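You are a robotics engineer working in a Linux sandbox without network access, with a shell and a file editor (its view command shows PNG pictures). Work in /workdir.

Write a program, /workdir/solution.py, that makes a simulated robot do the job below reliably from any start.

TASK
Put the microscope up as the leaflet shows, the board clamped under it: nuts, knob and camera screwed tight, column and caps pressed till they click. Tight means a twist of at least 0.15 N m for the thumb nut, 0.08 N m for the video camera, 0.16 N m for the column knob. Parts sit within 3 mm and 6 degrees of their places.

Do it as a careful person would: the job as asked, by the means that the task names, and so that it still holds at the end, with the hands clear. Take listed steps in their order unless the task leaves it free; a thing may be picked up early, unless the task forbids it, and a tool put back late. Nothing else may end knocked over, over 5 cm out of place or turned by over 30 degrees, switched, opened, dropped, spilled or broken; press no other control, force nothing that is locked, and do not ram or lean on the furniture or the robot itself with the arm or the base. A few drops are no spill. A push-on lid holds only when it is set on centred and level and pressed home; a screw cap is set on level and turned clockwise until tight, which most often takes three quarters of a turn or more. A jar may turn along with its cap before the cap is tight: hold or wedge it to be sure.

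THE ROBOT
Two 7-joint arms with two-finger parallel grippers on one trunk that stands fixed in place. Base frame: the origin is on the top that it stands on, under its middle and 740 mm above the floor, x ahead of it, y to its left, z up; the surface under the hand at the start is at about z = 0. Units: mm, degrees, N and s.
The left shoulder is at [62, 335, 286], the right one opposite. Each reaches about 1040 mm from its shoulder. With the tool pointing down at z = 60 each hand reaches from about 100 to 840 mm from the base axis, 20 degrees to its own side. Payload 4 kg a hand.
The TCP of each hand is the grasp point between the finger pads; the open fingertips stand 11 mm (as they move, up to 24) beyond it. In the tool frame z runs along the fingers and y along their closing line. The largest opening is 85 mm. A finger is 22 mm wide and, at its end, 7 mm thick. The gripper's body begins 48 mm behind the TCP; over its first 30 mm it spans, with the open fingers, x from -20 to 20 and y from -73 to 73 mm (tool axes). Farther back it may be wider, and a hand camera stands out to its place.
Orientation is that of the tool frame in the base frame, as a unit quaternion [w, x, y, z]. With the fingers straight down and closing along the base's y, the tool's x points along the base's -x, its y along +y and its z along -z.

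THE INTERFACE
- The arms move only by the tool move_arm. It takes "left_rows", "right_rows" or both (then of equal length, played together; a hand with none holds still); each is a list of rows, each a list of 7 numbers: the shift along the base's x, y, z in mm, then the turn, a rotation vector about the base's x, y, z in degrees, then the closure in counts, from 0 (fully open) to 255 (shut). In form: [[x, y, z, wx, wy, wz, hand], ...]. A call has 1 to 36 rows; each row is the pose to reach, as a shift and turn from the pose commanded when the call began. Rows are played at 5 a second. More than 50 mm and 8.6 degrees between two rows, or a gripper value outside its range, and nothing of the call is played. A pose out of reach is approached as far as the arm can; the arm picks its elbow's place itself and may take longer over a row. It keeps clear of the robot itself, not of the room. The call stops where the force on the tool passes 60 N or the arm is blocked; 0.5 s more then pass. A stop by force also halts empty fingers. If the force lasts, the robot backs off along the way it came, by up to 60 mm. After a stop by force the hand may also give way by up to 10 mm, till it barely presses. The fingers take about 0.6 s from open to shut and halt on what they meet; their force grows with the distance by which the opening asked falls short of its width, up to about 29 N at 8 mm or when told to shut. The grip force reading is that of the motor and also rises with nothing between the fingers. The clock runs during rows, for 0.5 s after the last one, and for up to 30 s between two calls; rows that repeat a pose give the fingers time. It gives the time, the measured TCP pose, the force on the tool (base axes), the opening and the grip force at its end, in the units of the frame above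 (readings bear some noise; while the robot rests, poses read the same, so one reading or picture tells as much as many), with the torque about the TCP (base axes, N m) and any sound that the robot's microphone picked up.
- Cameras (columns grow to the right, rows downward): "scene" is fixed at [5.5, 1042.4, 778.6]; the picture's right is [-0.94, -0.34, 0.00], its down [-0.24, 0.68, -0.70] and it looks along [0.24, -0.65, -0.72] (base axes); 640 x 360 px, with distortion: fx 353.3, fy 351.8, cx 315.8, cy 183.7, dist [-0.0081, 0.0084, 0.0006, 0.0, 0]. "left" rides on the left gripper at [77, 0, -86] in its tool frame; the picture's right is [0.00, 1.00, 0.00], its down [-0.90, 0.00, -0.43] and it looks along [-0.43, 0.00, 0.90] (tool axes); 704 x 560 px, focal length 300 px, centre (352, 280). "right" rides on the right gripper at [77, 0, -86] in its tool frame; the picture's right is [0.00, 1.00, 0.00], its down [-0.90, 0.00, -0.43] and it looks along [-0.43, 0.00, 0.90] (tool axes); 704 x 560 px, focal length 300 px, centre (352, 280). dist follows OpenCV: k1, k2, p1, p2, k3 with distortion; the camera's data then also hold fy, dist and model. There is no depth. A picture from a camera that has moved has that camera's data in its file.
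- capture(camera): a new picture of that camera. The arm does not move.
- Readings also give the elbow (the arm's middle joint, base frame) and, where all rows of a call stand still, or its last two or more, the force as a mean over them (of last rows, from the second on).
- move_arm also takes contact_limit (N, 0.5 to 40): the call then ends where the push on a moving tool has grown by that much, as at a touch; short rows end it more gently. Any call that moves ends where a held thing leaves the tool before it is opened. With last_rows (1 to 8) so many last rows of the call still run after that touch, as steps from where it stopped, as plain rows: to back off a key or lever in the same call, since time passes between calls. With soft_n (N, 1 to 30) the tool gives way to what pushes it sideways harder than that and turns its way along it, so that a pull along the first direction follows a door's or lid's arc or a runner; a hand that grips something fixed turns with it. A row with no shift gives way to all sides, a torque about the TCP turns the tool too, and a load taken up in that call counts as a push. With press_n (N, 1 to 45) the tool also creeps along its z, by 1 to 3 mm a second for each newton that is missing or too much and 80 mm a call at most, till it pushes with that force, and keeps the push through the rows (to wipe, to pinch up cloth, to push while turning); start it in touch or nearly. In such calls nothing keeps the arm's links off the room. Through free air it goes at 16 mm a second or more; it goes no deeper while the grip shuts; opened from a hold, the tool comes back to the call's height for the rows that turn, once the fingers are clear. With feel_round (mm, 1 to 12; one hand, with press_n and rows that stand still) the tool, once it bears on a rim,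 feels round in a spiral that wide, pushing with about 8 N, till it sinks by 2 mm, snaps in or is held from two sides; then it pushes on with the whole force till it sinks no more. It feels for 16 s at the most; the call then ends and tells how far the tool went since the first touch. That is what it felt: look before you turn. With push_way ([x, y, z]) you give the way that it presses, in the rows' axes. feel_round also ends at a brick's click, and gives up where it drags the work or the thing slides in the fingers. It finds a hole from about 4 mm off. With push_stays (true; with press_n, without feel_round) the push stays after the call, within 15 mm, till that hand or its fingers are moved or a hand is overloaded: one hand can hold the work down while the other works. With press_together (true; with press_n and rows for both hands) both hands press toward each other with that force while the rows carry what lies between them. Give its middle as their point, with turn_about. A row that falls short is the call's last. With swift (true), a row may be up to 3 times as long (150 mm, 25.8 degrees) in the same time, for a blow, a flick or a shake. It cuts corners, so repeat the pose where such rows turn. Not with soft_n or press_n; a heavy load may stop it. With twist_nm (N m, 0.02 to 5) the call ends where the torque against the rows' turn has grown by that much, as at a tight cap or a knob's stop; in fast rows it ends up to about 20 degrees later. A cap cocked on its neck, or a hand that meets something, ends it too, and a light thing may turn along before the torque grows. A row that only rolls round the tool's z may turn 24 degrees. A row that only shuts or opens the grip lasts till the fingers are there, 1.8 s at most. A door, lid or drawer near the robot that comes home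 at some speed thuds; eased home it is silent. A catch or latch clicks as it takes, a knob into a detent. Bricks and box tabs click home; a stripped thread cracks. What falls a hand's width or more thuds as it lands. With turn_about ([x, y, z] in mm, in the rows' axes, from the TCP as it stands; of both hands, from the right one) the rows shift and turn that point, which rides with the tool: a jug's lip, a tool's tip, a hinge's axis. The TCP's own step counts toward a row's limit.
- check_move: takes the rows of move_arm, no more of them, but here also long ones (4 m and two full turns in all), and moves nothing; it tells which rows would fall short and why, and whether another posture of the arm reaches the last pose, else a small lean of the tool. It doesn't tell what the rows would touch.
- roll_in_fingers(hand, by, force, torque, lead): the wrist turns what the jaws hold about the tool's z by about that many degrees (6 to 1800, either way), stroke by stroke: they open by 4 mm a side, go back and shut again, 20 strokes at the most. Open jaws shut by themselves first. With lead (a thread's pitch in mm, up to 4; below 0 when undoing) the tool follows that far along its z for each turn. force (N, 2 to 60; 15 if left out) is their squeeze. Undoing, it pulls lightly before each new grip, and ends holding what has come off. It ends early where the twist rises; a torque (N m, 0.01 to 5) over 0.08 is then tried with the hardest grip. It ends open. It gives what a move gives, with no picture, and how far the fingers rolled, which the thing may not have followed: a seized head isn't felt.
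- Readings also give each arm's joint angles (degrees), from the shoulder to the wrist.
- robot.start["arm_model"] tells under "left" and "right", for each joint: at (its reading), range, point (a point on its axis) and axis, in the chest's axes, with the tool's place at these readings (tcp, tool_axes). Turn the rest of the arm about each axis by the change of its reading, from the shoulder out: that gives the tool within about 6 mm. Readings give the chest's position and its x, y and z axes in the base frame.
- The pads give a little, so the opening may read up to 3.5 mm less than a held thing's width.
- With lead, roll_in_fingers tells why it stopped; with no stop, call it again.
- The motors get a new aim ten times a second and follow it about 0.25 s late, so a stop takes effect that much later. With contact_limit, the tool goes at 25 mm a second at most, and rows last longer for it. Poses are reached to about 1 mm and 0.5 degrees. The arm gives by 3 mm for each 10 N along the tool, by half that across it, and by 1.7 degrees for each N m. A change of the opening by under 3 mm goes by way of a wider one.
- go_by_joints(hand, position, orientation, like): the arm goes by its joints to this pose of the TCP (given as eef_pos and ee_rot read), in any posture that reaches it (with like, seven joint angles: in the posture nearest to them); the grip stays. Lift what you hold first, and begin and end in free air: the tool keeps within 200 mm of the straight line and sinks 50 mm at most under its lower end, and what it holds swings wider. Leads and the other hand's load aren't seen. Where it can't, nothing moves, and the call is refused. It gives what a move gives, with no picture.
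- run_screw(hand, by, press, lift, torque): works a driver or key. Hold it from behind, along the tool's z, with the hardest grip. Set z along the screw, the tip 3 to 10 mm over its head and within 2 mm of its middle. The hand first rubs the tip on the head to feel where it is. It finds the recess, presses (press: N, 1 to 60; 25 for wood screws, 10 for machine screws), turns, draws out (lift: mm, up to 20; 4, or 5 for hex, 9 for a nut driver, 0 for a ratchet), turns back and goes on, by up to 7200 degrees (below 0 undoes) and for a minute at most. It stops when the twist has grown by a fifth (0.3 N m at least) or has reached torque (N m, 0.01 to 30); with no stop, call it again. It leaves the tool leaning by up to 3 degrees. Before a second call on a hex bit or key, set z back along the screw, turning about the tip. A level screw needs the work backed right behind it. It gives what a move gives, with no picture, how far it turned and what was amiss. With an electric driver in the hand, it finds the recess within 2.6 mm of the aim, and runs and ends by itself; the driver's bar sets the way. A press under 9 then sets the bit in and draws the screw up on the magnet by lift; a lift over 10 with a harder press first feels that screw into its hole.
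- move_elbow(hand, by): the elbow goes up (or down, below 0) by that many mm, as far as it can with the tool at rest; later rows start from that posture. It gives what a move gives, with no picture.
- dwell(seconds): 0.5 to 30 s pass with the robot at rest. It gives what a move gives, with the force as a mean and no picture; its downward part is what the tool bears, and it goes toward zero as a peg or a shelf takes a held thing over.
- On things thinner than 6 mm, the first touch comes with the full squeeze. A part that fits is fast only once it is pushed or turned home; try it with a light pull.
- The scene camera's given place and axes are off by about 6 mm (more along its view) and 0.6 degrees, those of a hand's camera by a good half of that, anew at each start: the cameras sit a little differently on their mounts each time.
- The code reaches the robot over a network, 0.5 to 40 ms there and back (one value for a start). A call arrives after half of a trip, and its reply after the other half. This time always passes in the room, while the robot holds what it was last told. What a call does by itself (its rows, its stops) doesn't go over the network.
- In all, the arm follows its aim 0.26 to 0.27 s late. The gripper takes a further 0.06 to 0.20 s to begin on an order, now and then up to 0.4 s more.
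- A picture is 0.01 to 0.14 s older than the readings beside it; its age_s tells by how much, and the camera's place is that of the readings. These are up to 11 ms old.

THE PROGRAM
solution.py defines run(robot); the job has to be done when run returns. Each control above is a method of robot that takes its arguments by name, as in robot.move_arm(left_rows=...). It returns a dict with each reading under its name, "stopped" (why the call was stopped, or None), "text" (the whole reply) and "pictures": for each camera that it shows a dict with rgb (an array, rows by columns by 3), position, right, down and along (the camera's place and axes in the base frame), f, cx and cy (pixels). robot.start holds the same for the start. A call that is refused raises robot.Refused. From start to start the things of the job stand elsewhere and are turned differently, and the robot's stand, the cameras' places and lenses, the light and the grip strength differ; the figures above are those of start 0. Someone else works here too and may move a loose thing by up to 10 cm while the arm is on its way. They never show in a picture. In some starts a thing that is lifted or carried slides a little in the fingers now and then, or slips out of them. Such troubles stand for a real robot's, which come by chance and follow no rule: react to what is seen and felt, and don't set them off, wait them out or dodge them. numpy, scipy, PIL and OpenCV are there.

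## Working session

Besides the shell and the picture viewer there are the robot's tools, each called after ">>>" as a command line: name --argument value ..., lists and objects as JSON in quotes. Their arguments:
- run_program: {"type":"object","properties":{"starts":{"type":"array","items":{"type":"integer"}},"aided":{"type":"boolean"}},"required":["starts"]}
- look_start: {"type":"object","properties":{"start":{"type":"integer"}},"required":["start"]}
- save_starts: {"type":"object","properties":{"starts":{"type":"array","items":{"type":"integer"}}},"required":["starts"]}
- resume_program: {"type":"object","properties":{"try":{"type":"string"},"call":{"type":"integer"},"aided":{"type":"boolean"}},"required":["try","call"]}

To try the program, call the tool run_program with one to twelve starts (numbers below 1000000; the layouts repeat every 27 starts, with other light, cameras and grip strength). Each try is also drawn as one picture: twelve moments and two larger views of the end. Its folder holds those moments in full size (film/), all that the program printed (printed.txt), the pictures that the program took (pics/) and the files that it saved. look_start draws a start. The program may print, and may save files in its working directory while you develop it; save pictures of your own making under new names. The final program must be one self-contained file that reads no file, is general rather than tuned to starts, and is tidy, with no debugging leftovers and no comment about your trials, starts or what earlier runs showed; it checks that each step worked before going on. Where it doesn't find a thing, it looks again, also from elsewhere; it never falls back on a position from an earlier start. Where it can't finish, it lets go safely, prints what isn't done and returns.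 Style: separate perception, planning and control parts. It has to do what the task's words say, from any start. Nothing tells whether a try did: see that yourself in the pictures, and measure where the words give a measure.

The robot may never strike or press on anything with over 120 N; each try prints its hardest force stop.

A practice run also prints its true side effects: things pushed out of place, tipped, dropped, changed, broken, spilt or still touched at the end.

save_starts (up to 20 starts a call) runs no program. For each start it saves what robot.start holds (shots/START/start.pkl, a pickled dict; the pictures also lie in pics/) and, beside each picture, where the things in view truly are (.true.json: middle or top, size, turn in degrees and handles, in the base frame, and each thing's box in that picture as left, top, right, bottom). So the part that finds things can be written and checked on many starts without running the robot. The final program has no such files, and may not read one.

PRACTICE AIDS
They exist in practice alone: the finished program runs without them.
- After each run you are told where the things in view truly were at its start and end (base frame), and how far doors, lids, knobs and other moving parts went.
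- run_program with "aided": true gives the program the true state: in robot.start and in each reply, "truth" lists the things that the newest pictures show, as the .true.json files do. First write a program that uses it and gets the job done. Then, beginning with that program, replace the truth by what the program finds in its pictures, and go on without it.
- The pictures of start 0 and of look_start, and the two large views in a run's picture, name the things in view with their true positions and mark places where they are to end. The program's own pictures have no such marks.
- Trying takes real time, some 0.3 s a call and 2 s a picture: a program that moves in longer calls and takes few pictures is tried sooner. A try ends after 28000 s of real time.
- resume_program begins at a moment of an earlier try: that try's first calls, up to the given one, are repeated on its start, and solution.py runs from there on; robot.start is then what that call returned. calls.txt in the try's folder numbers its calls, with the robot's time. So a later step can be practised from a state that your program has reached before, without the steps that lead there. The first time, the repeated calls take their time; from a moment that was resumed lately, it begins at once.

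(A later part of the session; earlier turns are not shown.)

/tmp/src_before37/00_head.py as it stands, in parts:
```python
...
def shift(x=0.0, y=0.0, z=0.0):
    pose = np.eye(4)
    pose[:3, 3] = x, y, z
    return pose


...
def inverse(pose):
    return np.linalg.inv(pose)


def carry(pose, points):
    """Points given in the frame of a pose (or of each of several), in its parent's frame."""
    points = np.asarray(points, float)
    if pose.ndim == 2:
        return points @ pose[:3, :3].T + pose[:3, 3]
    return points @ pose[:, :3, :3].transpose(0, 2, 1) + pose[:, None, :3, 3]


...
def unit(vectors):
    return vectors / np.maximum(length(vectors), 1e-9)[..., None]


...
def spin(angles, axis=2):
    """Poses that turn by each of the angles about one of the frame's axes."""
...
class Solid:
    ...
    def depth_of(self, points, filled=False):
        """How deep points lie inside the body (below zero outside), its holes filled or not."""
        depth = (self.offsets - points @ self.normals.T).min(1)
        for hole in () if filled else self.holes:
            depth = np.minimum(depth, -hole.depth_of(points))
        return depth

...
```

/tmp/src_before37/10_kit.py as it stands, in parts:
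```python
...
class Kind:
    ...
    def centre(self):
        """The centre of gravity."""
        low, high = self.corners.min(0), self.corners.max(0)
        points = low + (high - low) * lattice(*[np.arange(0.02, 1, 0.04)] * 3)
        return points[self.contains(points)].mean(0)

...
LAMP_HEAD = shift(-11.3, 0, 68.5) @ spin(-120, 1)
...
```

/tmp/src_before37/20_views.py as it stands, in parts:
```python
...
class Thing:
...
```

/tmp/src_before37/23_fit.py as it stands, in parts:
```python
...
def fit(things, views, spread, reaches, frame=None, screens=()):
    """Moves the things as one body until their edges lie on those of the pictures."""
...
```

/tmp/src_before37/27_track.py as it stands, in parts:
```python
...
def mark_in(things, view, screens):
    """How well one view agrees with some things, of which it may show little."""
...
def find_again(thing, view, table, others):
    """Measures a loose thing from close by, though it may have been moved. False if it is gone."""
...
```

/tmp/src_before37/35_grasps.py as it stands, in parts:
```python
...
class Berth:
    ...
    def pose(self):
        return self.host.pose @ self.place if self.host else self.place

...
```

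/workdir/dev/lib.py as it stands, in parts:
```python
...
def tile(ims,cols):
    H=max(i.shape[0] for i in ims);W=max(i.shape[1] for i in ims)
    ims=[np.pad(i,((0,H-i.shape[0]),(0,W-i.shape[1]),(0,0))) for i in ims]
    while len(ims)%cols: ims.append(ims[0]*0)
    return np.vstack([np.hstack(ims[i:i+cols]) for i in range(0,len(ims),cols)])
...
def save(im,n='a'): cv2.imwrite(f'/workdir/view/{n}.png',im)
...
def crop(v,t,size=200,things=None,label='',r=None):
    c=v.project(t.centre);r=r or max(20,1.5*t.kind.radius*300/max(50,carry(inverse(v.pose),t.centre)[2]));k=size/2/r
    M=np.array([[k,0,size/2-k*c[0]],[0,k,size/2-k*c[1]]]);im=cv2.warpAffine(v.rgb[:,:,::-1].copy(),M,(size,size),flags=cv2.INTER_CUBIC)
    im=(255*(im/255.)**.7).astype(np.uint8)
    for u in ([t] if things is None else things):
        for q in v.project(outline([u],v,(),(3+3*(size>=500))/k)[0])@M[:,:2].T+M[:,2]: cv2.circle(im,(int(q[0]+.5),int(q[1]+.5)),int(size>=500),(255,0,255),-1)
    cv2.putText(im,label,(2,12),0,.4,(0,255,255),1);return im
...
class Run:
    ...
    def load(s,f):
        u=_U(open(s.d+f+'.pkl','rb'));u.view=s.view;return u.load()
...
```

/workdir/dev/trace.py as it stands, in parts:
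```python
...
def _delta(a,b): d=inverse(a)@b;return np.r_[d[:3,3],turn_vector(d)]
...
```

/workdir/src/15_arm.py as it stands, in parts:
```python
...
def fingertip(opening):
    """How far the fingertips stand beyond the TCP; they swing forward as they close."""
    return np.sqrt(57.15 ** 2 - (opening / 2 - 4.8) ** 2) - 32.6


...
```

```bash
cd /workdir; ./sm 037_start320 "== right side lamp" | head -90
```

```text
== right side lamp call 993 t 1816 cpu 94
 PLAN right side lamp VIA [347.8 465.1 12.8] left cost 18.4 w 12 z [0 -82 -57] tip [0 0.7 28.3] from [70.3 168.4 7.9] 8s
 again v85 side lamp True marks 0.54 0.06 0.53 delta [0.1 -0.6 -0.1 -0.5 -0.4 -0.9]
 held v86 side lamp True marks 0.49 0.48 0.48 0.49 delta [-0.1 -0.4 0.3 -0.7 0.2 -0.2]
 measure v86 foot True marks 0.58 0.22 delta [0.8 0.4 0 0 0 0.6]
 lowered side lamp to 2.5 side [-0.1 0]
== right side lamp call 1023 t 1877 cpu 103
 PLAN right side lamp left cost 10.5 w 18 z [6 31 -95] tip [-19.6 4.5 49.5] from [338.7 464.3 52.3] 3s
 sits v87 side lamp True marks 0.53 0.54 0.54 0.48 0.48 delta [0.4 0 0 -0.1 -3.3 0.2]
 again v87 side lamp True marks delta [0.4 0 0 -0.1 -3.3 0.2]
right side lamp: the fingers didn't get hold of the part
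== right side lamp call 1034 t 1902 cpu 106
 PLAN right side lamp left cost 13.7 w 18 z [-11 28 -95] tip [-32.1 1.4 52] from [336.8 464 51.8] 13s
 sits v88 side lamp True marks 0.58 0.59 0.59 0.59 0.59 delta [0.1 0 0 -0.1 -0.5 0.2]
 again v88 side lamp True marks delta [0.1 0 0 -0.1 -0.5 0.2]
right side lamp: the fingers didn't get hold of the part
== right side lamp call 1042 t 1925 cpu 119
 PLAN right side lamp VIA [346.8 465.5 12.8] left cost 14.1 w 12 z [-42 0 -91] tip [-0.2 0 27.4] from [336.6 464 51.7] 16s
 sits v89 side lamp True marks 0.47 0.63 0.63 0.63 0.63 delta [0.4 0.1 0 0.4 -3.7 0.3]
 again v89 side lamp True marks delta [0.4 0.1 0 0.4 -3.7 0.3]
 held v90 side lamp True marks 0.46 0.46 0.46 0.46 delta [-1.7 -0.3 0 -0.5 2.7 0]
 measure v90 foot True marks 0.64 0.11 delta [-0.9 -1.3 0 0 0 -0.2]
 lowered side lamp to -0.3 side [-0.3 -2.4]
== right side lamp call 1075 t 1988 cpu 136
 PLAN right side lamp left cost 8.5 w 18 z [6 31 -95] tip [-21.5 3.1 52.8] from [349.6 457.9 52.2] 2s
 sits v91 side lamp True marks 0.46 0.46 0.46 0.48 0.48 delta [0.4 -0.2 0 -1.9 -3.2 -0.5]
 again v91 side lamp True marks delta [0.4 -0.2 0 -1.9 -3.2 -0.5]
 held v92 side lamp True marks 0.42 0.26 0.26 0.38 delta [-0.3 0.8 2.4 1.3 0.4 0.6]
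 measure v92 foot True marks 0.56 0.56 delta [0.3 0.9 0 0 0 -0.4]
 lowered side lamp to 17.1 side [-2.1 2.7]
 held v93 side lamp True marks 0.44 0.44 0.46 0.37 delta [0 0.5 0.1 0.5 0 0.1]
 measure v93 foot True marks 0.54 delta [-0.1 0.2 0 0 0 -0.3]
 lowered side lamp to 18.0 side [-1.5 5.4]
 held v94 side lamp True marks 0.44 0.43 0.37 0.42 delta [0.1 0.4 0.1 0.5 -0.1 0]
 measure v94 foot True marks 0.55 delta [0.4 0.6 0 0 0 -1]
 lowered side lamp to 18.0 side [0.2 5.9]
right side lamp: the part doesn't go into its place
 held v95 side lamp True marks 0.46 0.44 0.47 0.45 delta [0.1 0.6 0 0.5 -0.1 0.1]
 measure v95 foot True marks 0.53 0.60 0.03 delta [0.1 0 0 0 0 -0.1]
 lowered side lamp to 17.9 side [-4.3 3.9]
 held v96 side lamp True marks 0.44 0.44 0.41 0.44 delta [0 0.4 0.1 0.4 0 0.1]
 measure v96 foot True marks 0.53 0.66 delta [-0.2 -0.1 0 0 0 0.1]
 lowered side lamp to 18.9 side [-0.2 6.2]
 held v97 side lamp True marks 0.43 0.43 0.43 0.43 delta [0 0.5 0 0.4 0.1 0.2]
 measure v97 foot True marks 0.55 0.67 delta [0.2 0.5 0 0 0 -0.1]
 lowered side lamp to 20.1 side [0.7 6]
 held v98 side lamp True marks 0.47 0.44 0.37 0.37 delta [0.1 0.5 0.2 0.5 -0.1 0.2]
 measure v98 foot True marks 0.65 delta [-0.8 -0.9 0 0 0 2.2]
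 lowered side lamp to 21.0 side [-3.9 4.3]
 held v99 side lamp True marks 0.48 0.41 0.48 0.40 delta [0 0.5 -0.1 0.4 -0.1 0.1]
 measure v99 foot True marks 0.68 delta [-0.6 0.4 0 0 0 0.4]
 lowered side lamp to 21.2 side [4.6 2.9]
 held v100 side lamp True marks 0.45 0.39 0.49 0.36 delta [-0.2 0.4 -0.2 0.4 0.2 0.1]
 measure v100 foot True marks 0.65 delta [-0.3 -0.1 0 0 0 -0.1]
 lowered side lamp to 23.1 side [-0.5 -5.6]
 held v101 side lamp True marks 0.48 0.43 0.45 0.44 delta [-0.1 0.4 -0.4 0.2 0.1 0.2]
 measure v101 foot True marks 0.60 0.14 delta [1.8 -0.3 0 0 0 -0.2]
 lowered side lamp to 1.3 side [-0.1 -0.2]
== right side lamp call 1642 t 2592 cpu 146
 PLAN right side lamp left cost 10.0 w 18 z [6 31 -95] tip [-23.4 1.7 56] from [348.8 457.1 52.2] 3s
 sits v102 side lamp True marks 0.52 0.52 0.52 0.44 0.44 delta [0.3 -0.1 0 -1.1 -2.6 -1.3]
 again v102 side lamp True marks delta [0.3 -0.1 0 -1.1 -2.6 -1.3]
 held v103 side lamp True marks 0.35 0.35 0.31 0.30 delta [0.1 0.1 1.3 0.4 0 0.1]
 measure v103 foot True marks 0.56 0.02 delta [-0.7 0.1 0 0 0 -0.3]
 lowered side lamp to -1.9 side [1.2 -0.9]
 measure v104 foot True marks 0.63 0.08 delta [-0.1 -0.1 0 0 0.1 0.1]
 sits v104 side lamp True marks 0.39 0.38 0.39 0.24 0.39 delta [0.4 -0.1 0 -0.4 -3.3 -1]
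right side lamp: done
== left side lamp call 1684 t 2660 cpu 150
 PLAN left side lamp VIA [532 0.5 6.1] left cost 10.6 w 12 z [0 -99 -12] tip [0 -4.7 27.6] from [435.8 504.4 10] 2s
 again v105 side lamp True marks 0.60 0.04 0.62 delta [0.3 0.3 -2.3 -0.2 0.5 1.3]
 held v106 side lamp True marks 0.69 0.69 0.71 0.69 delta [0 1 -0.1 3.2 0.2 0]
 lowered side lamp to 1.7 side [-0.2 0.3]
== left side lamp call 1712 t 2720 cpu 153
 PLAN left side lamp left cost 6.2 w 12 z [0 -82 -57] tip [0 0.5 28.3] from [540 40 7.8] 0s
 again v107 side lamp True marks 0.57 0.08 0.57 delta [-0.3 -0.5 3.3 -0.2 0.1 -0.3]
 held v108 side lamp True marks 0.46 0.46 0.44 0.46 delta [-0.1 0.3 -0.6 0.4 0.2 -0.2]
 measure v108 foot True marks 0.53 0.23 delta [1 0.4 0 0 0 0.2]
 lowered side lamp to 2.0 side [0.5 0.3]
 measure v109 foot True marks 0.58 0.19 delta [-0.1 0.3 0 0 0 -0.1]
 sits v109 side lamp True marks 0.59 0.58 0.59 0.42 0.40 delta [0.4 0.1 0 0.4 -3.6 0.9]
left side lamp: done
== screen call 1744 t 2780 cpu 155
 PLAN screen left cost 1.3 w 14 z [0 0 -100] tip [0 0 56] from [416.6 152 60.8] 1s
 again v110 screen True marks 0.84 0.83 0.83 delta [-0.3 -0.6 0 0 0 0.2]
 held v111 screen True marks 0.88 0.84 0.89 0.88 delta [-0.1 0.3 0.4 0.3 0.2 0.1]
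 measure v111 foot True marks 0.51 0.46 0.04 delta [-1.9 -0.4 0 0 0 0.4]
 exact screen bracket [0 -0.2 0 0 0 -0.2]
 lowered screen to 0.2 side [-1.6 0.9]
 measure v112 foot True marks 0.51 0.09 delta [0.2 0 0 0 0 -0.1]
```

```bash
cd /workdir; ./lg 037_start320 1076 1135 150
```

```text
 #1076 1992 l 1x[0 0 0 0 0 0 0] -> [344.8 500.3 127] F [0.3 -1.2 -0.3] Tz -0.01 op 85.2 g0 q3 4 
 #1077 1993 l J -> [344.9 499.3 190] F [-0.4 0 -0.7] Tz -0.02 op 85.2 g0 q3 2 
 #1078 1996 l J -> [380.5 441.2 189.8] F [-0.2 -0.9 -0.2] Tz -0.01 op 85.2 g0 q3 2 
 #1079 1998 l J -> [380.3 443 153.8] F [0 0.1 -0.3] Tz 0.05 op 85.2 g0 q3 -1 
 sits v91 side lamp True marks 0.46 0.46 0.46 0.48 0.48 delta [0.4 -0.2 0 -1.9 -3.2 -0.5]
 again v91 side lamp True marks delta [0.4 -0.2 0 -1.9 -3.2 -0.5]
 #1081 1999 l 1x[0 0 0 0 0 0 153] -> [380.5 443 154.1] F [0.1 0.8 0.2] Tz -0.03 op 33.5 g0 q3 -1 
 #1082 2000 l 1x[-6.6 -6.8 -7.9 3.5 -1.3 -0.7 153] -> [373.7 436.3 146.9] F [0.7 -0.8 -0.1] Tz 0.04 op 33.5 g0 q3 0 
 #1083 2003 l 15x[-17.7 4 -55.7 -0.3 0 -0.1 153] conta=3.5 -> [355.5 440.1 90.7] F [-0.9 -0.4 -0.2] Tz -0.02 op 33.5 g0 q3 1 
 #1084 2004 l 1x[0.3 0.1 0.3 0 0 0.2 153] -> [355.7 440 90.9] F [0.3 0.6 -0.6] Tz 0.01 op 33.5 g0 q3 1 
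 #1085 2005 l 4x[-0.9 0.6 -3.5 0.1 0 0.2 153] conta=3.5 -> [355 440.6 87.6] F [0 0.2 0.2] Tz 0.03 op 33.5 g0 q3 1 
 #1086 2007 l 1x[0 0 0 0 0 0 255] -> [355.1 440.8 87.5] F [-0.3 0.6 0.4] Tz -0.01 op 17.5 g27 q3 1 
 #1087 2010 l 15x[0 0 58.7 0 0 0 255] conta=9.0 -> [355.6 441 146.3] F [0.7 0.1 0.1] Tz -0.01 op 17.5 g27 q3 1 
 #1088 2011 l J -> [355.3 440.2 189.8] F [-0.3 -0.4 -1.2] Tz 0.00 op 17.5 g26 q3 2 
 #1089 2014 l J -> [226.1 366.5 476] F [0.1 -0.4 -0.4] Tz 0.04 op 17.5 g27 q3 0 
 #1090 2016 l J -> [159.3 468.6 475.8] F [0.5 0.1 -0.5] Tz 0.02 op 17.5 g26 q3 0 
 #1091 2020 l J -> [204.8 448.3 190.3] F [0.2 0.8 -0.3] Tz -0.01 op 17.5 g27 q3 -2 
 #1092 2021 l J -> [203.4 448.6 150.1] F [0 -0.3 0.7] Tz 0.02 op 17.5 g27 q3 -1 
 held v92 side lamp True marks 0.42 0.26 0.26 0.38 delta [-0.3 0.8 2.4 1.3 0.4 0.6]
 measure v92 foot True marks 0.56 0.56 delta [0.3 0.9 0 0 0 -0.4]
 #1094 2023 l 2x[-0.4 -0.2 -24.5 1.2 0.6 -1 255] -> [203.1 448.2 125.2] F [0 0.3 -0.6] Tz -0.02 op 17.5 g28 q3 -1 
 #1095 2024 l 4x[-0.1 0.2 -14.6 0.1 0.1 -0.2 255] conta=3.5 -> [202.8 449.1 110.5] F [-0.4 0.6 -0.6] Tz 0.02 op 17.5 g26 q3 -1 
 #1096 2025 l 1x[0.1 -0.4 0.1 -0.2 -0.2 0.2 255] -> [203.3 448.3 110.5] F [-0.2 -0.5 -0.1] Tz 0.02 op 17.5 g27 q3 -2 
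 #1097 2027 l 11x[0 0 -12.9 0 0 0 255] conta=3.5 -> [203.6 449 107.1] F [0.1 -0.4 0.5] Tz -0.02 op 17.5 g27 q3 -2 TOUCH 
 #1098 2027 l 1x[0 0 3 0 0 0 255] -> [203.6 448.9 110.2] F [0.4 -0.1 0.1] Tz 0.01 op 17.5 g27 q3 -1 
 #1099 2028 l 1x[-2.6 -1.5 0 0.2 0 0.2 255] -> [200.7 447.4 110] F [0.4 -0.7 0.6] Tz -0.01 op 17.5 g26 q3 -1 
 #1100 2030 l 11x[0 0 -12.4 0 0 0 255] conta=3.5 -> [201.1 447.8 107.5] F [0.4 0.3 1.2] Tz 0.00 op 17.5 g27 q3 -1 TOUCH 
 #1101 2030 l 1x[0 0 3 0 0 0 255] -> [200.3 447.3 110.4] F [-0.4 -0.7 -0.4] Tz 0.03 op 17.5 g26 q3 -1 
 #1102 2031 l 1x[3.7 -1.4 0 -0.1 0.2 -0.1 255] -> [204.2 446 110.4] F [-0.2 0.8 -0.1] Tz 0.01 op 17.5 g27 q3 -1 
 #1103 2033 l 11x[0 0 -12.8 0 0 0 255] conta=3.5 -> [205.5 446.2 108] F [0.2 0.9 0.8] Tz 0.01 op 17.5 g27 q3 -1 TOUCH 
 #1104 2033 l 1x[0 0 3 0 0 0 255] -> [204.7 445.9 110.5] F [-0.1 0.6 0.2] Tz 0.01 op 17.5 g27 q3 -1 
 #1105 2034 l 1x[-3.2 4.5 0 -0.1 0.2 -0.1 255] -> [201.1 450.3 110.4] F [0.6 -0.5 0.1] Tz -0.03 op 17.5 g27 q3 0 
 #1106 2036 l 11x[0 0 -12.8 0 0 0 255] conta=3.5 -> [201.7 450.6 104] F [0.8 0 -0.3] Tz 0.02 op 17.5 g26 q3 0 TOUCH 
 #1107 2037 l 1x[0 0 3.6 0 0 0 255] -> [201.1 450.2 107.2] F [-0.2 -0.7 -0.3] Tz -0.04 op 17.5 g27 q3 0 
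 #1108 2038 l 1x[1.4 1.2 0 0.1 -0.3 -0.1 255] -> [202.9 451.2 108] F [0.7 0.4 -0.1] Tz -0.01 op 17.5 g27 q3 0 
 #1109 2039 l 9x[0 0 -10.4 0 0 0 255] conta=3.5 -> [202.9 451.1 104] F [0.9 -0.5 0.5] Tz 0.02 op 17.5 g27 q3 0 TOUCH 
 #1110 2040 l 1x[0 0 3.6 0 0 0 255] -> [202.7 451.3 107.5] F [-0.6 0.3 -0.2] Tz 0.03 op 17.5 g27 q3 0 
 #1111 2041 l 1x[-0.7 0.6 0 -0.2 0.3 -0.1 255] -> [202.4 452.4 107.4] F [0.5 0.1 0.7] Tz -0.04 op 17.5 g26 q3 0 
 #1112 2042 l 9x[0 0 -9.8 0 0 0 255] conta=3.5 -> [201.6 452.2 104] F [0.5 0.5 0.8] Tz 0.00 op 17.5 g27 q3 0 TOUCH 
 #1113 2043 l 1x[0 0 3.6 0 0 0 255] -> [201.3 451.7 107.2] F [0.2 -0.1 -1.1] Tz -0.01 op 17.5 g27 q3 0 
 #1114 2044 l 1x[1.2 0.2 0 0.1 -0.3 -0.1 255] -> [203.5 452.8 107.3] F [0.2 0.6 -0.7] Tz 0.03 op 17.5 g27 q3 0 
 #1115 2045 l 1x[-0.6 -0.6 -0.1 0 0.1 0.3 255] -> [202.3 452.1 107] F [0.1 -0.5 -1.1] Tz 0.01 op 17.5 g27 q3 0 
 #1116 2046 l 8x[0 0 -9.4 0 0 0 255] conta=3.5 -> [202.7 451.9 103.9] F [0.8 -0.1 0.3] Tz 0.00 op 17.5 g27 q3 0 TOUCH 
 #1117 2047 l 1x[0 0 3.7 0 0 0 255] -> [202.7 451.5 107.5] F [-0.2 0.4 0] Tz -0.01 op 17.5 g27 q3 0 
 #1118 2048 l 1x[-1.7 -0.1 0 -0.1 0.2 -0.1 255] -> [200.9 451.3 107.5] F [-0.3 -0.6 -0.9] Tz -0.04 op 17.5 g27 q3 0 
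 #1119 2050 l 9x[0 0 -9.9 0 0 0 255] conta=3.5 -> [201.6 451.9 103.9] F [0.9 -1 0.4] Tz 0.00 op 17.5 g27 q3 0 TOUCH 
 #1120 2050 l 1x[0 0 3.7 0 0 0 255] -> [201 451.4 107.8] F [1.3 0.2 -0.1] Tz -0.01 op 17.5 g27 q3 0 
 #1121 2051 l 1x[0 -0.5 0 0.2 -0.3 0 255] -> [201.2 451.7 107.5] F [-0.2 -0.2 -0.5] Tz 0.02 op 17.5 g27 q3 0 
 #1122 2052 l 1x[-0.1 -0.5 0.2 -0.1 0.1 0 255] -> [201 451.5 107.6] F [-0.1 -0.1 -0.7] Tz 0.02 op 17.5 g27 q3 0 
 #1123 2054 l 9x[0 0 -10 0 0 0 255] conta=3.5 -> [201.4 450.6 104] F [0.3 -0.5 0.8] Tz 0.02 op 17.5 g27 q3 0 TOUCH 
 #1124 2054 l 1x[0 0 3.6 0 0 0 255] -> [201.1 450.5 107.4] F [-0.2 0.9 -0.8] Tz 0.00 op 17.5 g26 q3 1 
 #1125 2055 l 1x[-0.6 0.9 0 -0.1 0.2 -0.1 255] -> [200.3 451.6 107.5] F [0 0.4 -0.9] Tz -0.01 op 17.5 g27 q3 1 
 #1126 2056 l 9x[0 0 -9.9 0 0 0 255] conta=3.5 -> [200.3 452.3 103.8] F [-0.4 -0.3 0] Tz -0.05 op 17.5 g26 q3 1 TOUCH 
 #1127 2057 l 1x[0 0 3.8 0 0 0 255] -> [200.2 451.5 107.8] F [0.4 -0.1 0.2] Tz 0.01 op 17.5 g27 q3 1 
 #1128 2058 l 1x[0.3 -0.6 0 0.2 -0.3 0 255] -> [200.9 451 107.6] F [-0.3 -0.2 -0.3] Tz -0.02 op 17.5 g27 q3 1 
 #1129 2060 l 9x[0 0 -10 0 0 0 255] conta=3.5 -> [200.7 450.8 104] F [-0.2 -0.3 0] Tz -0.02 op 17.5 g27 q3 1 TOUCH 
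 #1130 2060 l 1x[0 0 3.6 0 0 0 255] -> [200.8 451.2 107.5] F [0.1 -0.4 -0.5] Tz -0.01 op 17.5 g27 q3 1 
 #1131 2061 l 1x[0.2 0.2 0 -0.1 0.2 -0.1 255] -> [200.8 451.2 107.5] F [-0.7 -0.2 -0.8] Tz 0.04 op 17.5 g27 q3 1 
 #1132 2063 l 9x[0 0 -9.9 0 0 0 255] conta=3.5 -> [201.2 451.5 103.9] F [-0.5 0.2 0.2] Tz 0.00 op 17.5 g27 q3 1 TOUCH 
 #1133 2063 l 1x[0 0 3.7 0 0 0 255] -> [200.3 450.9 107.8] F [0.1 -0.2 0.1] Tz -0.03 op 17.5 g27 q3 1 
 #1134 2064 l 1x[1.7 0.5 0 0.2 -0.1 0 255] -> [202.1 452 107.3] F [0.3 -0.3 -0.6] Tz -0.05 op 17.5 g26 q3 1 
 #1135 2066 l 9x[0 0 -9.7 0 0 0 255] conta=3.5 -> [202.4 451.9 104.1] F [0.6 -0.2 -0.1] Tz 0.02 op 17.5 g26 q3 1 TOUCH 
```

```bash
cd /workdir; cat > /tmp/a.py <<'E'
exec(open('/workdir/dev/lib.py').read())
R=Run('037_start320');ims=[]
for n in (92,95,98,101,103):
    t,v,tool,op=R.load('held%d'%n)
    ims.append(crop(v,t,400,label=str(n),r=70))
    frame = tool @ shift(z=fingertip(op) - 7)
    u=Thing(t.kind,t.pose);fit([u],[v],np.array([.35,.3,3,6,6,6.]),(8,6,4,2,2),frame)
    print(n,_delta(t.pose,u.pose),mark_in([u],v,()),mark_in([t],v,()), (inverse(tool)@u.pose)[:3,3],(inverse(tool)@t.pose)[:3,3])
    ims.append(crop(v,t,400,[u],label='free',r=70))
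save(tile(ims[0::2][:4]+ims[1::2][:4],4))
E
python /tmp/a.py
```

```text
92 [-0.49  2.17  2.13  3.64  0.34 -2.28] 0.5025485078660471 0.3572407731796369 [15.   19.47 73.54] [14.94 22.22 74.92]
95 [ 0.03  1.29 -0.02  1.92 -0.07 -1.59] 0.5115346337156497 0.4217591341381236 [15.49 18.56 73.29] [15.29 19.78 72.91]
98 [-0.24  0.77 -0.26  0.74  0.3   0.08] 0.46521023712519854 0.41990272957427666 [15.37 17.63 73.66] [15.53 18.35 73.23]
101 [-0.05  0.47 -0.4   0.29  0.11  0.24] 0.48824515968328913 0.4884882318140721 [15.5  16.52 74.12] [15.54 16.9  73.63]
103 [-0.07  0.16  1.46  0.79 -0.   -0.47] 0.34901259522102307 0.3627968829992093 [-16.4  -21.62  77.58] [-16.29 -22.22  78.92]
```

View /workdir/view/a.png

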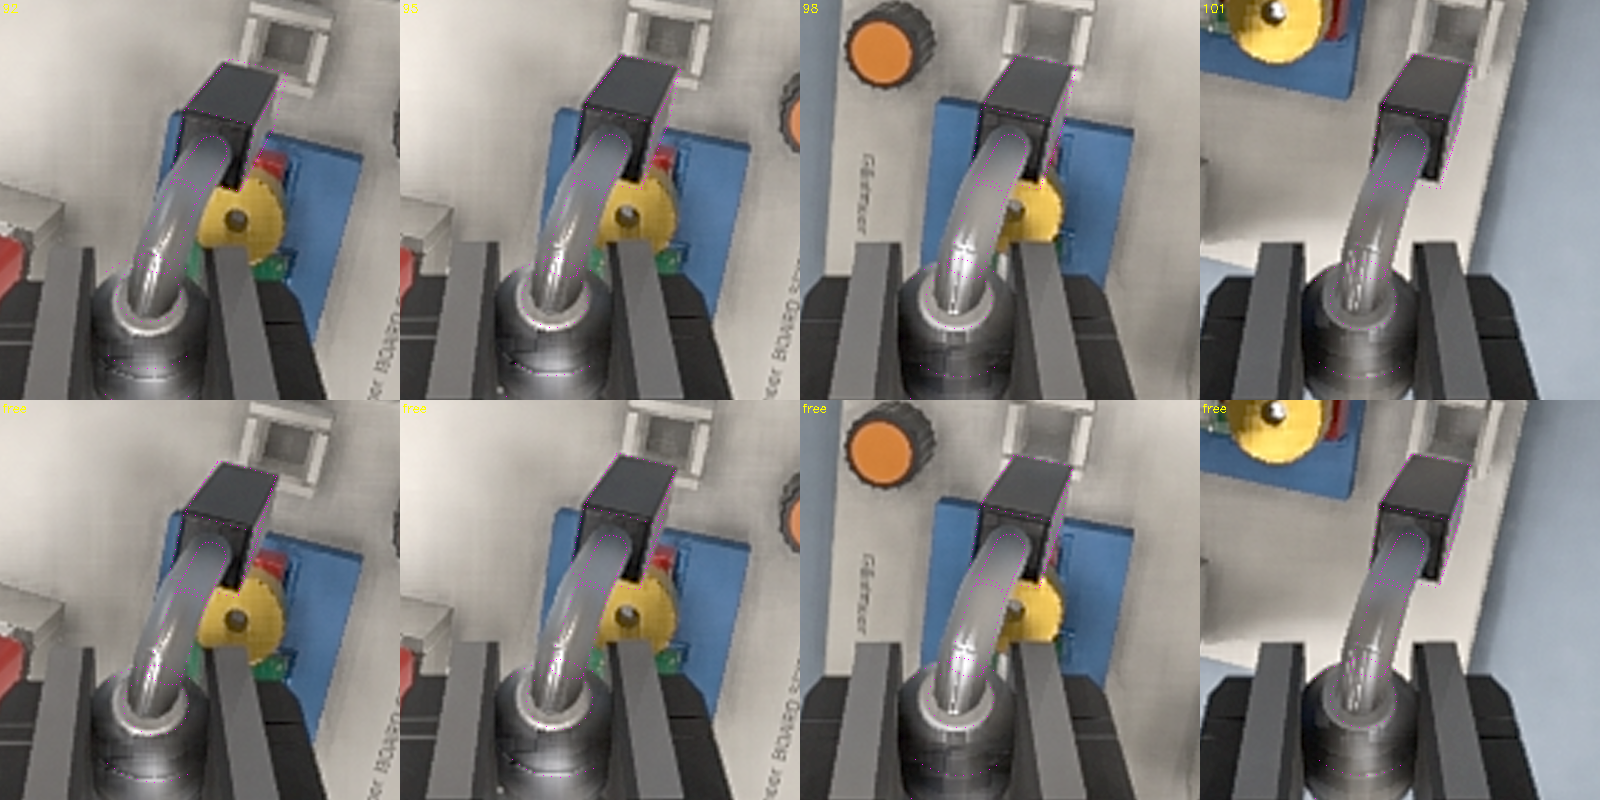

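```bash
cd /workdir; cat > /tmp/a.py <<'E'
exec(open('/workdir/dev/lib.py').read())
R=Run('037_start320');ims=[]
t0,v0,tool0,op=R.load('held92')
for n in (92,95,101):
    t,v,tool,op=R.load('held%d'%n);t.pose=tool@inverse(tool0)@t0.pose
    frame=t.pose@LAMP_HEAD@shift(z=12);print((inverse(tool)@frame).round(2)[:3]) if n==92 else 0
    best=None
    for roll in (-16,-12,-8,-4,0,4,8,12,16):
        u=Thing(t.kind,frame@spin(roll)@inverse(frame)@t.pose);fit([u],[v],np.array([2,.3,2,1,6,6.]),(8,6,4,2,2),frame)
        m=mark_in([u],v,());print(n,roll,'%.2f'%m,_delta(frame,u.pose@LAMP_HEAD@shift(z=12)),(inverse(tool)@u.pose)[:3,3],_delta(t.pose,u.pose)[3:])
        if not best or m>best[0]: best=m,u
    ims.append(crop(v,t,600,[best[1]],label='free',r=70))
save(tile(ims,3))
E
python /tmp/a.py; cat /tmp/p_?.txt
```

```text
[[-0.4   0.15 -0.91  0.34]
 [-0.34 -0.94 -0.   -0.  ]
 [-0.85  0.31  0.42 14.34]]
92 -16 0.11 [  1.48   0.01   0.55   0.09  -0.72 -14.99] [16.18  5.21 77.01] [12.93 -0.72  7.58]
92 -12 0.13 [ 1.53 -0.01  0.33 -0.03 -0.64 -9.4 ] [15.94 11.47 76.1 ] [ 8.16 -0.64  4.67]
92 -8 0.32 [ 1.54  0.06 -0.16  0.2  -0.15 -3.26] [15.13 18.18 74.56] [ 2.73 -0.15  1.8 ]
92 -4 0.43 [ 1.43  0.02  0.11 -0.1  -0.21 -0.75] [14.63 20.91 73.95] [ 0.7  -0.21  0.29]
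92 0 0.43 [ 1.63 -0.01  0.14 -0.11 -0.43 -0.76] [14.77 20.87 73.73] [ 0.71 -0.43  0.29]
92 4 0.44 [ 1.63  0.02  0.07 -0.1  -0.39 -0.71] [14.78 20.9  73.7 ] [ 0.67 -0.39  0.27]
92 8 0.14 [ 1.46  0.03  0.1   0.15 -1.    8.11] [13.8 30.2 70. ] [-7.1  -1.   -3.92]
92 12 0.13 [ 1.45 -0.02  0.76 -0.16 -0.21 10.53] [11.74 32.52 69.34] [-9.04 -0.21 -5.4 ]
92 16 0.08 [ 0.88 -0.    0.69 -0.36 -3.15 16.44] [13.62 38.52 65.52] [-14.05  -3.15  -8.53]
95 -16 0.17 [  1.48  -0.02   0.6    0.04  -1.14 -14.51] [16.59  5.79 76.85] [12.55 -1.14  7.29]
95 -12 0.18 [  1.38  -0.03   0.38  -0.16   0.1  -14.5 ] [15.49  5.75 77.2 ] [12.63  0.1   7.11]
95 -8 0.29 [ 1.56  0.04  0.46  0.18 -0.74 -7.33] [15.7  13.76 75.69] [ 6.26 -0.74  3.82]
95 -4 0.42 [ 1.37  0.02  0.17 -0.12 -0.36 -1.91] [14.95 19.69 74.37] [ 1.71 -0.36  0.85]
95 0 0.41 [ 1.41  0.04  0.12 -0.13 -0.35 -1.87] [14.97 19.69 74.31] [ 1.69 -0.35  0.82]
95 4 0.44 [ 1.49  0.05  0.07 -0.08 -0.36 -1.79] [14.98 19.76 74.19] [ 1.59 -0.36  0.82]
95 8 0.15 [ 1.52 -0.08  1.34 -0.12  0.13  6.88] [11.65 28.89 71.41] [-5.89  0.13 -3.54]
95 12 0.08 [ 0.69  0.03  0.39 -0.32 -4.07 13.82] [15.72 36.19 66.77] [-11.81  -4.07  -7.19]
95 16 0.09 [ 1.16  0.03  0.14 -0.33 -2.79 16.3 ] [13.68 38.24 65.26] [-13.95  -2.79  -8.43]
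101 -16 0.19 [  1.12   0.01   0.37  -0.35   3.98 -13.61] [11.27  6.52 78.29] [11.96  3.98  6.5 ]
101 -12 0.16 [  1.4   -0.06   1.01  -0.01  -0.73 -12.95] [15.72  7.58 77.03] [11.22 -0.73  6.47]
101 -8 0.44 [ 0.27  0.03 -0.42 -0.09  1.15 -4.4 ] [14.58 17.26 76.23] [3.85 1.15 2.12]
101 -4 0.45 [ 0.48  0.09 -0.66  0.07  1.17 -4.28] [14.68 17.28 75.93] [3.68 1.17 2.2 ]
101 0 0.43 [-0.46  0.04  0.11 -0.12  1.42 -4.53] [14.11 17.33 77.18] [3.98 1.42 2.16]
101 4 0.11 [-0.32  0.03 -0.28  0.19  1.6   2.72] [13.06 25.08 74.5 ] [-2.45  1.6  -1.2 ]
101 8 0.11 [-0.16  0.05 -0.16  0.38  2.11  6.32] [11.62 28.71 73.  ] [-5.67  2.11 -2.83]
101 12 0.14 [ 1.44 -0.02  0.82 -0.03 -0.79 10.25] [12.39 32.33 69.33] [-8.87 -0.79 -5.15]
101 16 0.12 [ 1.45 -0.02  0.68 -0.03 -0.92 14.33] [11.61 36.25 66.99] [-12.39  -0.92  -7.19]
```

View /workdir/view/a.png

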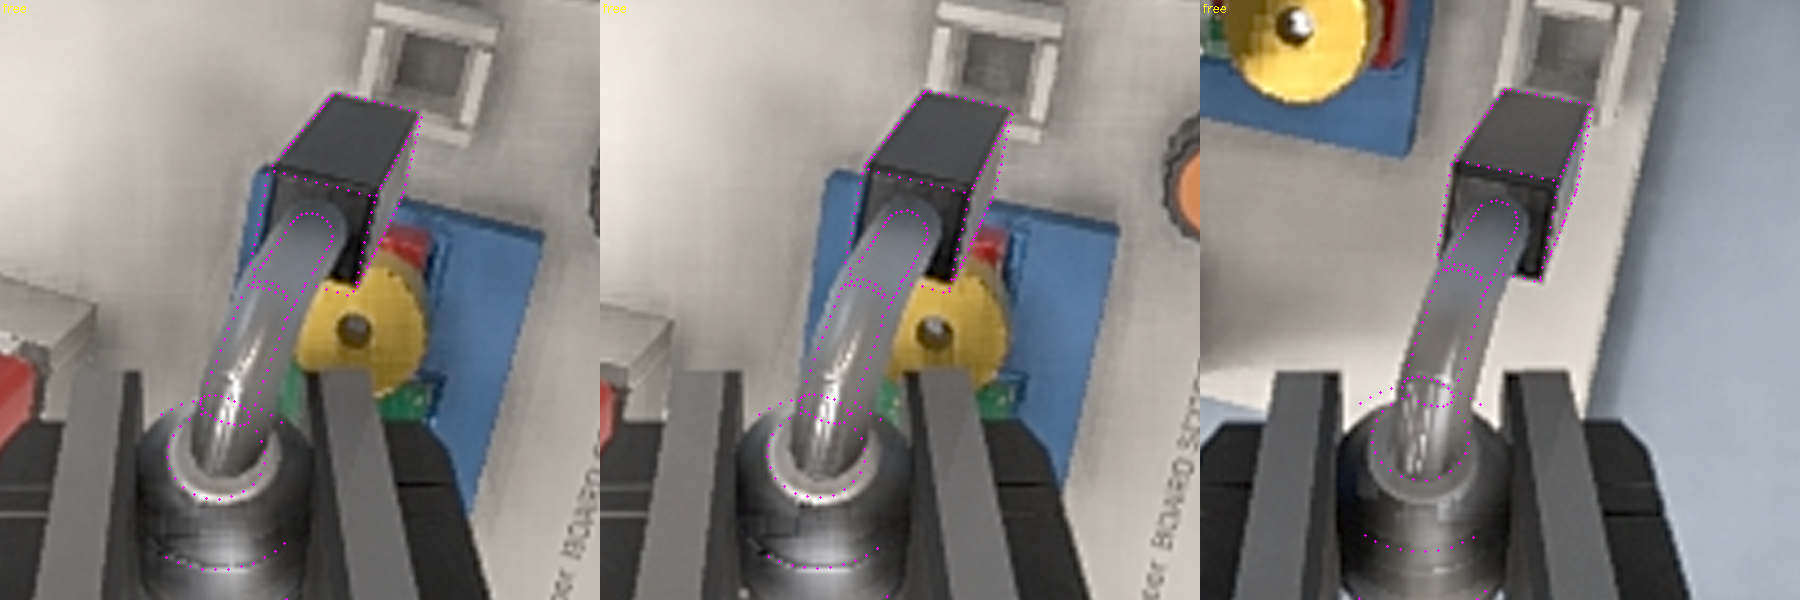

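```bash
cd /workdir; cat > /tmp/a.py <<'E'
exec(open('/workdir/dev/lib.py').read())
import re
def sunk(thing,others):
    points=thing.points
    return max(-points[:,2].min(),*[solid.depth_of(carry(inverse(o.pose),points)).max() for o in others for solid in o.kind.solids])
for d in sorted(glob.glob('runs/037_start*')):
    L=open(d+'/log.txt').read();R=Run(d[5:]);out=[]
    for m in re.finditer(r'again v(\d+) (side lamp|column) True marks 0',L):
        t,v,table,others=R.load('again'+m[1]);s0=sunk(t,others);find_again(t,v,table,others)
        h=re.search(r'held v%d .*delta \[(.*)\]'%(int(m[1])+1),L)
        print(d[-3:],m[1],m[2][-4:],'z %.1f sunk %.1f -> %.1f'%(t.centre[2],s0,sunk(t,others)),'ray',unit(t.centre-v.eye)[2].round(2),'up',t.pose[2,:3].round(2),h and ' '.join(h[1].split()))
E
python /tmp/a.py; cat /tmp/p_?.txt; grep -n "def heights_under" -A8 src/*.py
```

```text
320 54 lumn z 7.2 sunk 0.8 -> 1.2 ray -0.99 up [ 0.   -1.   -0.01] 0.3 -0.9 0.2 -0.7 -0.3 -0.1
320 85 lamp z 7.8 sunk 0.5 -> 0.3 ray -0.56 up [-0.06  1.    0.02] -0.1 -0.4 0.3 -0.7 0.2 -0.2
320 105 lamp z 10.1 sunk -0.9 -> -1.2 ray -0.91 up [-0.01  1.    0.07] 0. 1. -0.1 3.2 0.2 0.
320 107 lamp z 7.7 sunk -0.0 -> 0.4 ray -0.59 up [-0.03  1.    0.04] -0.1 0.3 -0.6 0.4 0.2 -0.2
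322 62 lumn z 8.8 sunk -0.7 -> -0.0 ray -0.95 up [ 0.   -1.    0.01] None
322 71 lumn z 7.9 sunk 0.0 -> 2.4 ray -0.95 up [ 0.   -1.    0.03] -0.2 0.7 -0.6 0.6 0.1 0.
322 100 lamp z 7.4 sunk 0.3 -> 0.7 ray -0.43 up [-0.03  1.    0.03] -0.2 0. 0.3 -0.5 0.2 -0.4
322 105 lamp z 7.7 sunk 1.1 -> 0.7 ray -0.89 up [-0.08  1.    0.  ] 0. 0.9 -0.1 0.6 0. -0.
322 107 lamp z 7.7 sunk -0.0 -> 0.4 ray -0.82 up [-0.01  1.    0.04] 0.1 -0.3 -0.1 -0.5 -0.2 0.
405 74 lumn z 9.2 sunk 0.3 -> 0.5 ray -0.89 up [-0.01 -1.    0.02] 0.5 -1.2 -0.2 -0.9 -0.4 -0.1
405 113 lamp z 8.3 sunk 0.2 -> -0.2 ray -0.57 up [-0.04  1.    0.04] -0.2 1.1 -1.4 1.8 0.4 0.1
405 121 lamp z 10.7 sunk -1.8 -> -1.9 ray -0.73 up [-0.04  1.    0.06] 0.1 5.4 -1.8 9.6 -0. 0.4
405 136 lamp z 27.8 sunk 1.0 -> 0.9 ray -0.95 up [-1.    0.01 -0.04] None
411 52 lumn z 8.0 sunk 0.3 -> 0.6 ray -0.99 up [ 0.01 -1.   -0.01] 0.4 -1.5 0.1 -1.2 -0.2 0.1
411 81 lamp z 8.1 sunk 0.0 -> 0.1 ray -0.82 up [-0.01  1.    0.03] -0.3 -0.5 -0.5 -0.8 0.6 0.2
411 86 lamp z 7.6 sunk 0.9 -> 0.5 ray -0.9 up [-0.05  1.    0.02] -0.4 0.6 -0.1 1.1 0.8 0.2
413 61 lumn z 7.2 sunk 1.2 -> 1.3 ray -0.99 up [ 0.   -1.   -0.01] -0.7 -1.1 0.7 -0.9 0.3 -0.1
413 90 lamp z 8.2 sunk -0.1 -> 0.5 ray -0.99 up [-0.02  1.    0.01] 0.5 -1.8 -0.1 -3.1 -0.6 0.1
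413 95 lamp z 7.5 sunk 0.2 -> 0.7 ray -0.57 up [-0.11  0.99  0.  ] -0.3 -0.3 -0.8 -0.6 0.7 0.3
416 53 lumn z 8.4 sunk -0.3 -> 1.5 ray -0.89 up [-0.01 -1.    0.02] -1.3 -1.1 -0.3 -0.9 0.9 0.1
416 85 lamp z 7.4 sunk 0.8 -> 0.8 ray -0.89 up [-0.03  1.    0.02] 0. 0.1 0.2 0.6 -0.4 0.1
416 87 lamp z 7.9 sunk -0.0 -> 0.1 ray -0.83 up [-0.03  1.    0.04] 0.1 0.1 0.1 0.2 -0.3 -0.1
416 95 lamp z 11.8 sunk 0.0 -> 0.2 ray -0.93 up [ 0.92 -0.01  0.38] -0. 0. 0. 0. 0. 0.
418 50 lumn z 8.6 sunk 0.4 -> -0.1 ray -0.99 up [-0.   -1.    0.01] 0.9 -1.9 0.6 -1.6 -0.5 0.1
418 79 lamp z 11.8 sunk -1.5 -> -0.9 ray -0.39 up [ 0.01  1.   -0.07] 0.2 0.8 -2.5 1.6 -0.2 1.1
418 102 lamp z 7.4 sunk 0.3 -> 0.8 ray -0.91 up [-0.02  1.    0.03] -0. 0. 0. 0. -0. -0.
418 105 lamp z 8.0 sunk -0.0 -> 0.2 ray -0.45 up [-0.05  1.    0.04] -0.2 0.7 -3.1 1.3 0.5 0.3
425 56 lumn z 7.5 sunk 2.4 -> 1.1 ray -0.98 up [-0.04 -1.    0.  ] -0.2 -1.2 0.4 -0.9 -0.1 -0.
425 94 lamp z 7.9 sunk 0.1 -> 0.0 ray -0.99 up [-0.06  1.    0.03] 0.5 -1. -0.3 -1.7 -0.5 0.1
425 100 lamp z 7.8 sunk 0.3 -> 0.5 ray -0.98 up [-0.08  1.    0.01] 0.7 -0.6 0. -1. -1.4 -0.3
429 56 lumn z 8.5 sunk 0.5 -> 1.7 ray -0.95 up [-0.04 -1.    0.02] -0. -0.4 0.5 -0.3 -0.1 -0.
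429 87 lamp z 8.3 sunk -0.6 -> 0.3 ray -1.0 up [-0.04  1.    0.06] None
429 88 lamp z 8.2 sunk 0.3 -> 1.2 ray -0.99 up [-0.05  1.    0.07] None
429 89 lamp z 8.1 sunk 2.2 -> 2.2 ray -0.84 up [0.03 0.99 0.11] None
429 90 lamp z 8.1 sunk 1.2 -> 0.5 ray -0.85 up [-0.    1.    0.07] -0.5 3.8 -0.3 3.3 0.4 -5.
429 94 lamp z 7.9 sunk -0.0 -> 0.3 ray -0.99 up [-0.04  1.    0.02] 0.2 -2.4 -0.2 -4.2 -0.4 -0.
429 101 lamp z 12.3 sunk 2.2 -> 0.3 ray -0.7 up [-0.01  1.    0.04] -0.9 2.7 -0.5 2.9 0.5 -5.1
429 103 lamp z 7.9 sunk -0.0 -> 0.2 ray -0.99 up [-0.03  1.    0.03] 0.1 -2. -0.3 -3.4 -0.3 -0.
18 45s L20v | L10 | L20v | L14v
7 23s L17v | L11
8 30s left board clamp NONE 1s | L15v
src/20_views.py:42:    def heights_under(self, points, margin):
src/20_views.py-43-        """The heights of those points that fall within its outline as seen from above."""
src/20_views.py-44-        sides = ConvexHull(self.points[:, :2]).equations
src/20_views.py-45-        points = points[length((points - self.centre)[:, :2]) < self.kind.radius + margin]
src/20_views.py-46-        return points[(points[:, :2] @ sides[:, :2].T + sides[:, 2]).max(1) < margin, 2]
src/20_views.py-47-
src/20_views.py-48-    def hides(self, eye, points):
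src/20_views.py-49-        back = inverse(self.pose)
src/20_views.py-50-        rays = (points - eye) @ back[:3, :3].T
```

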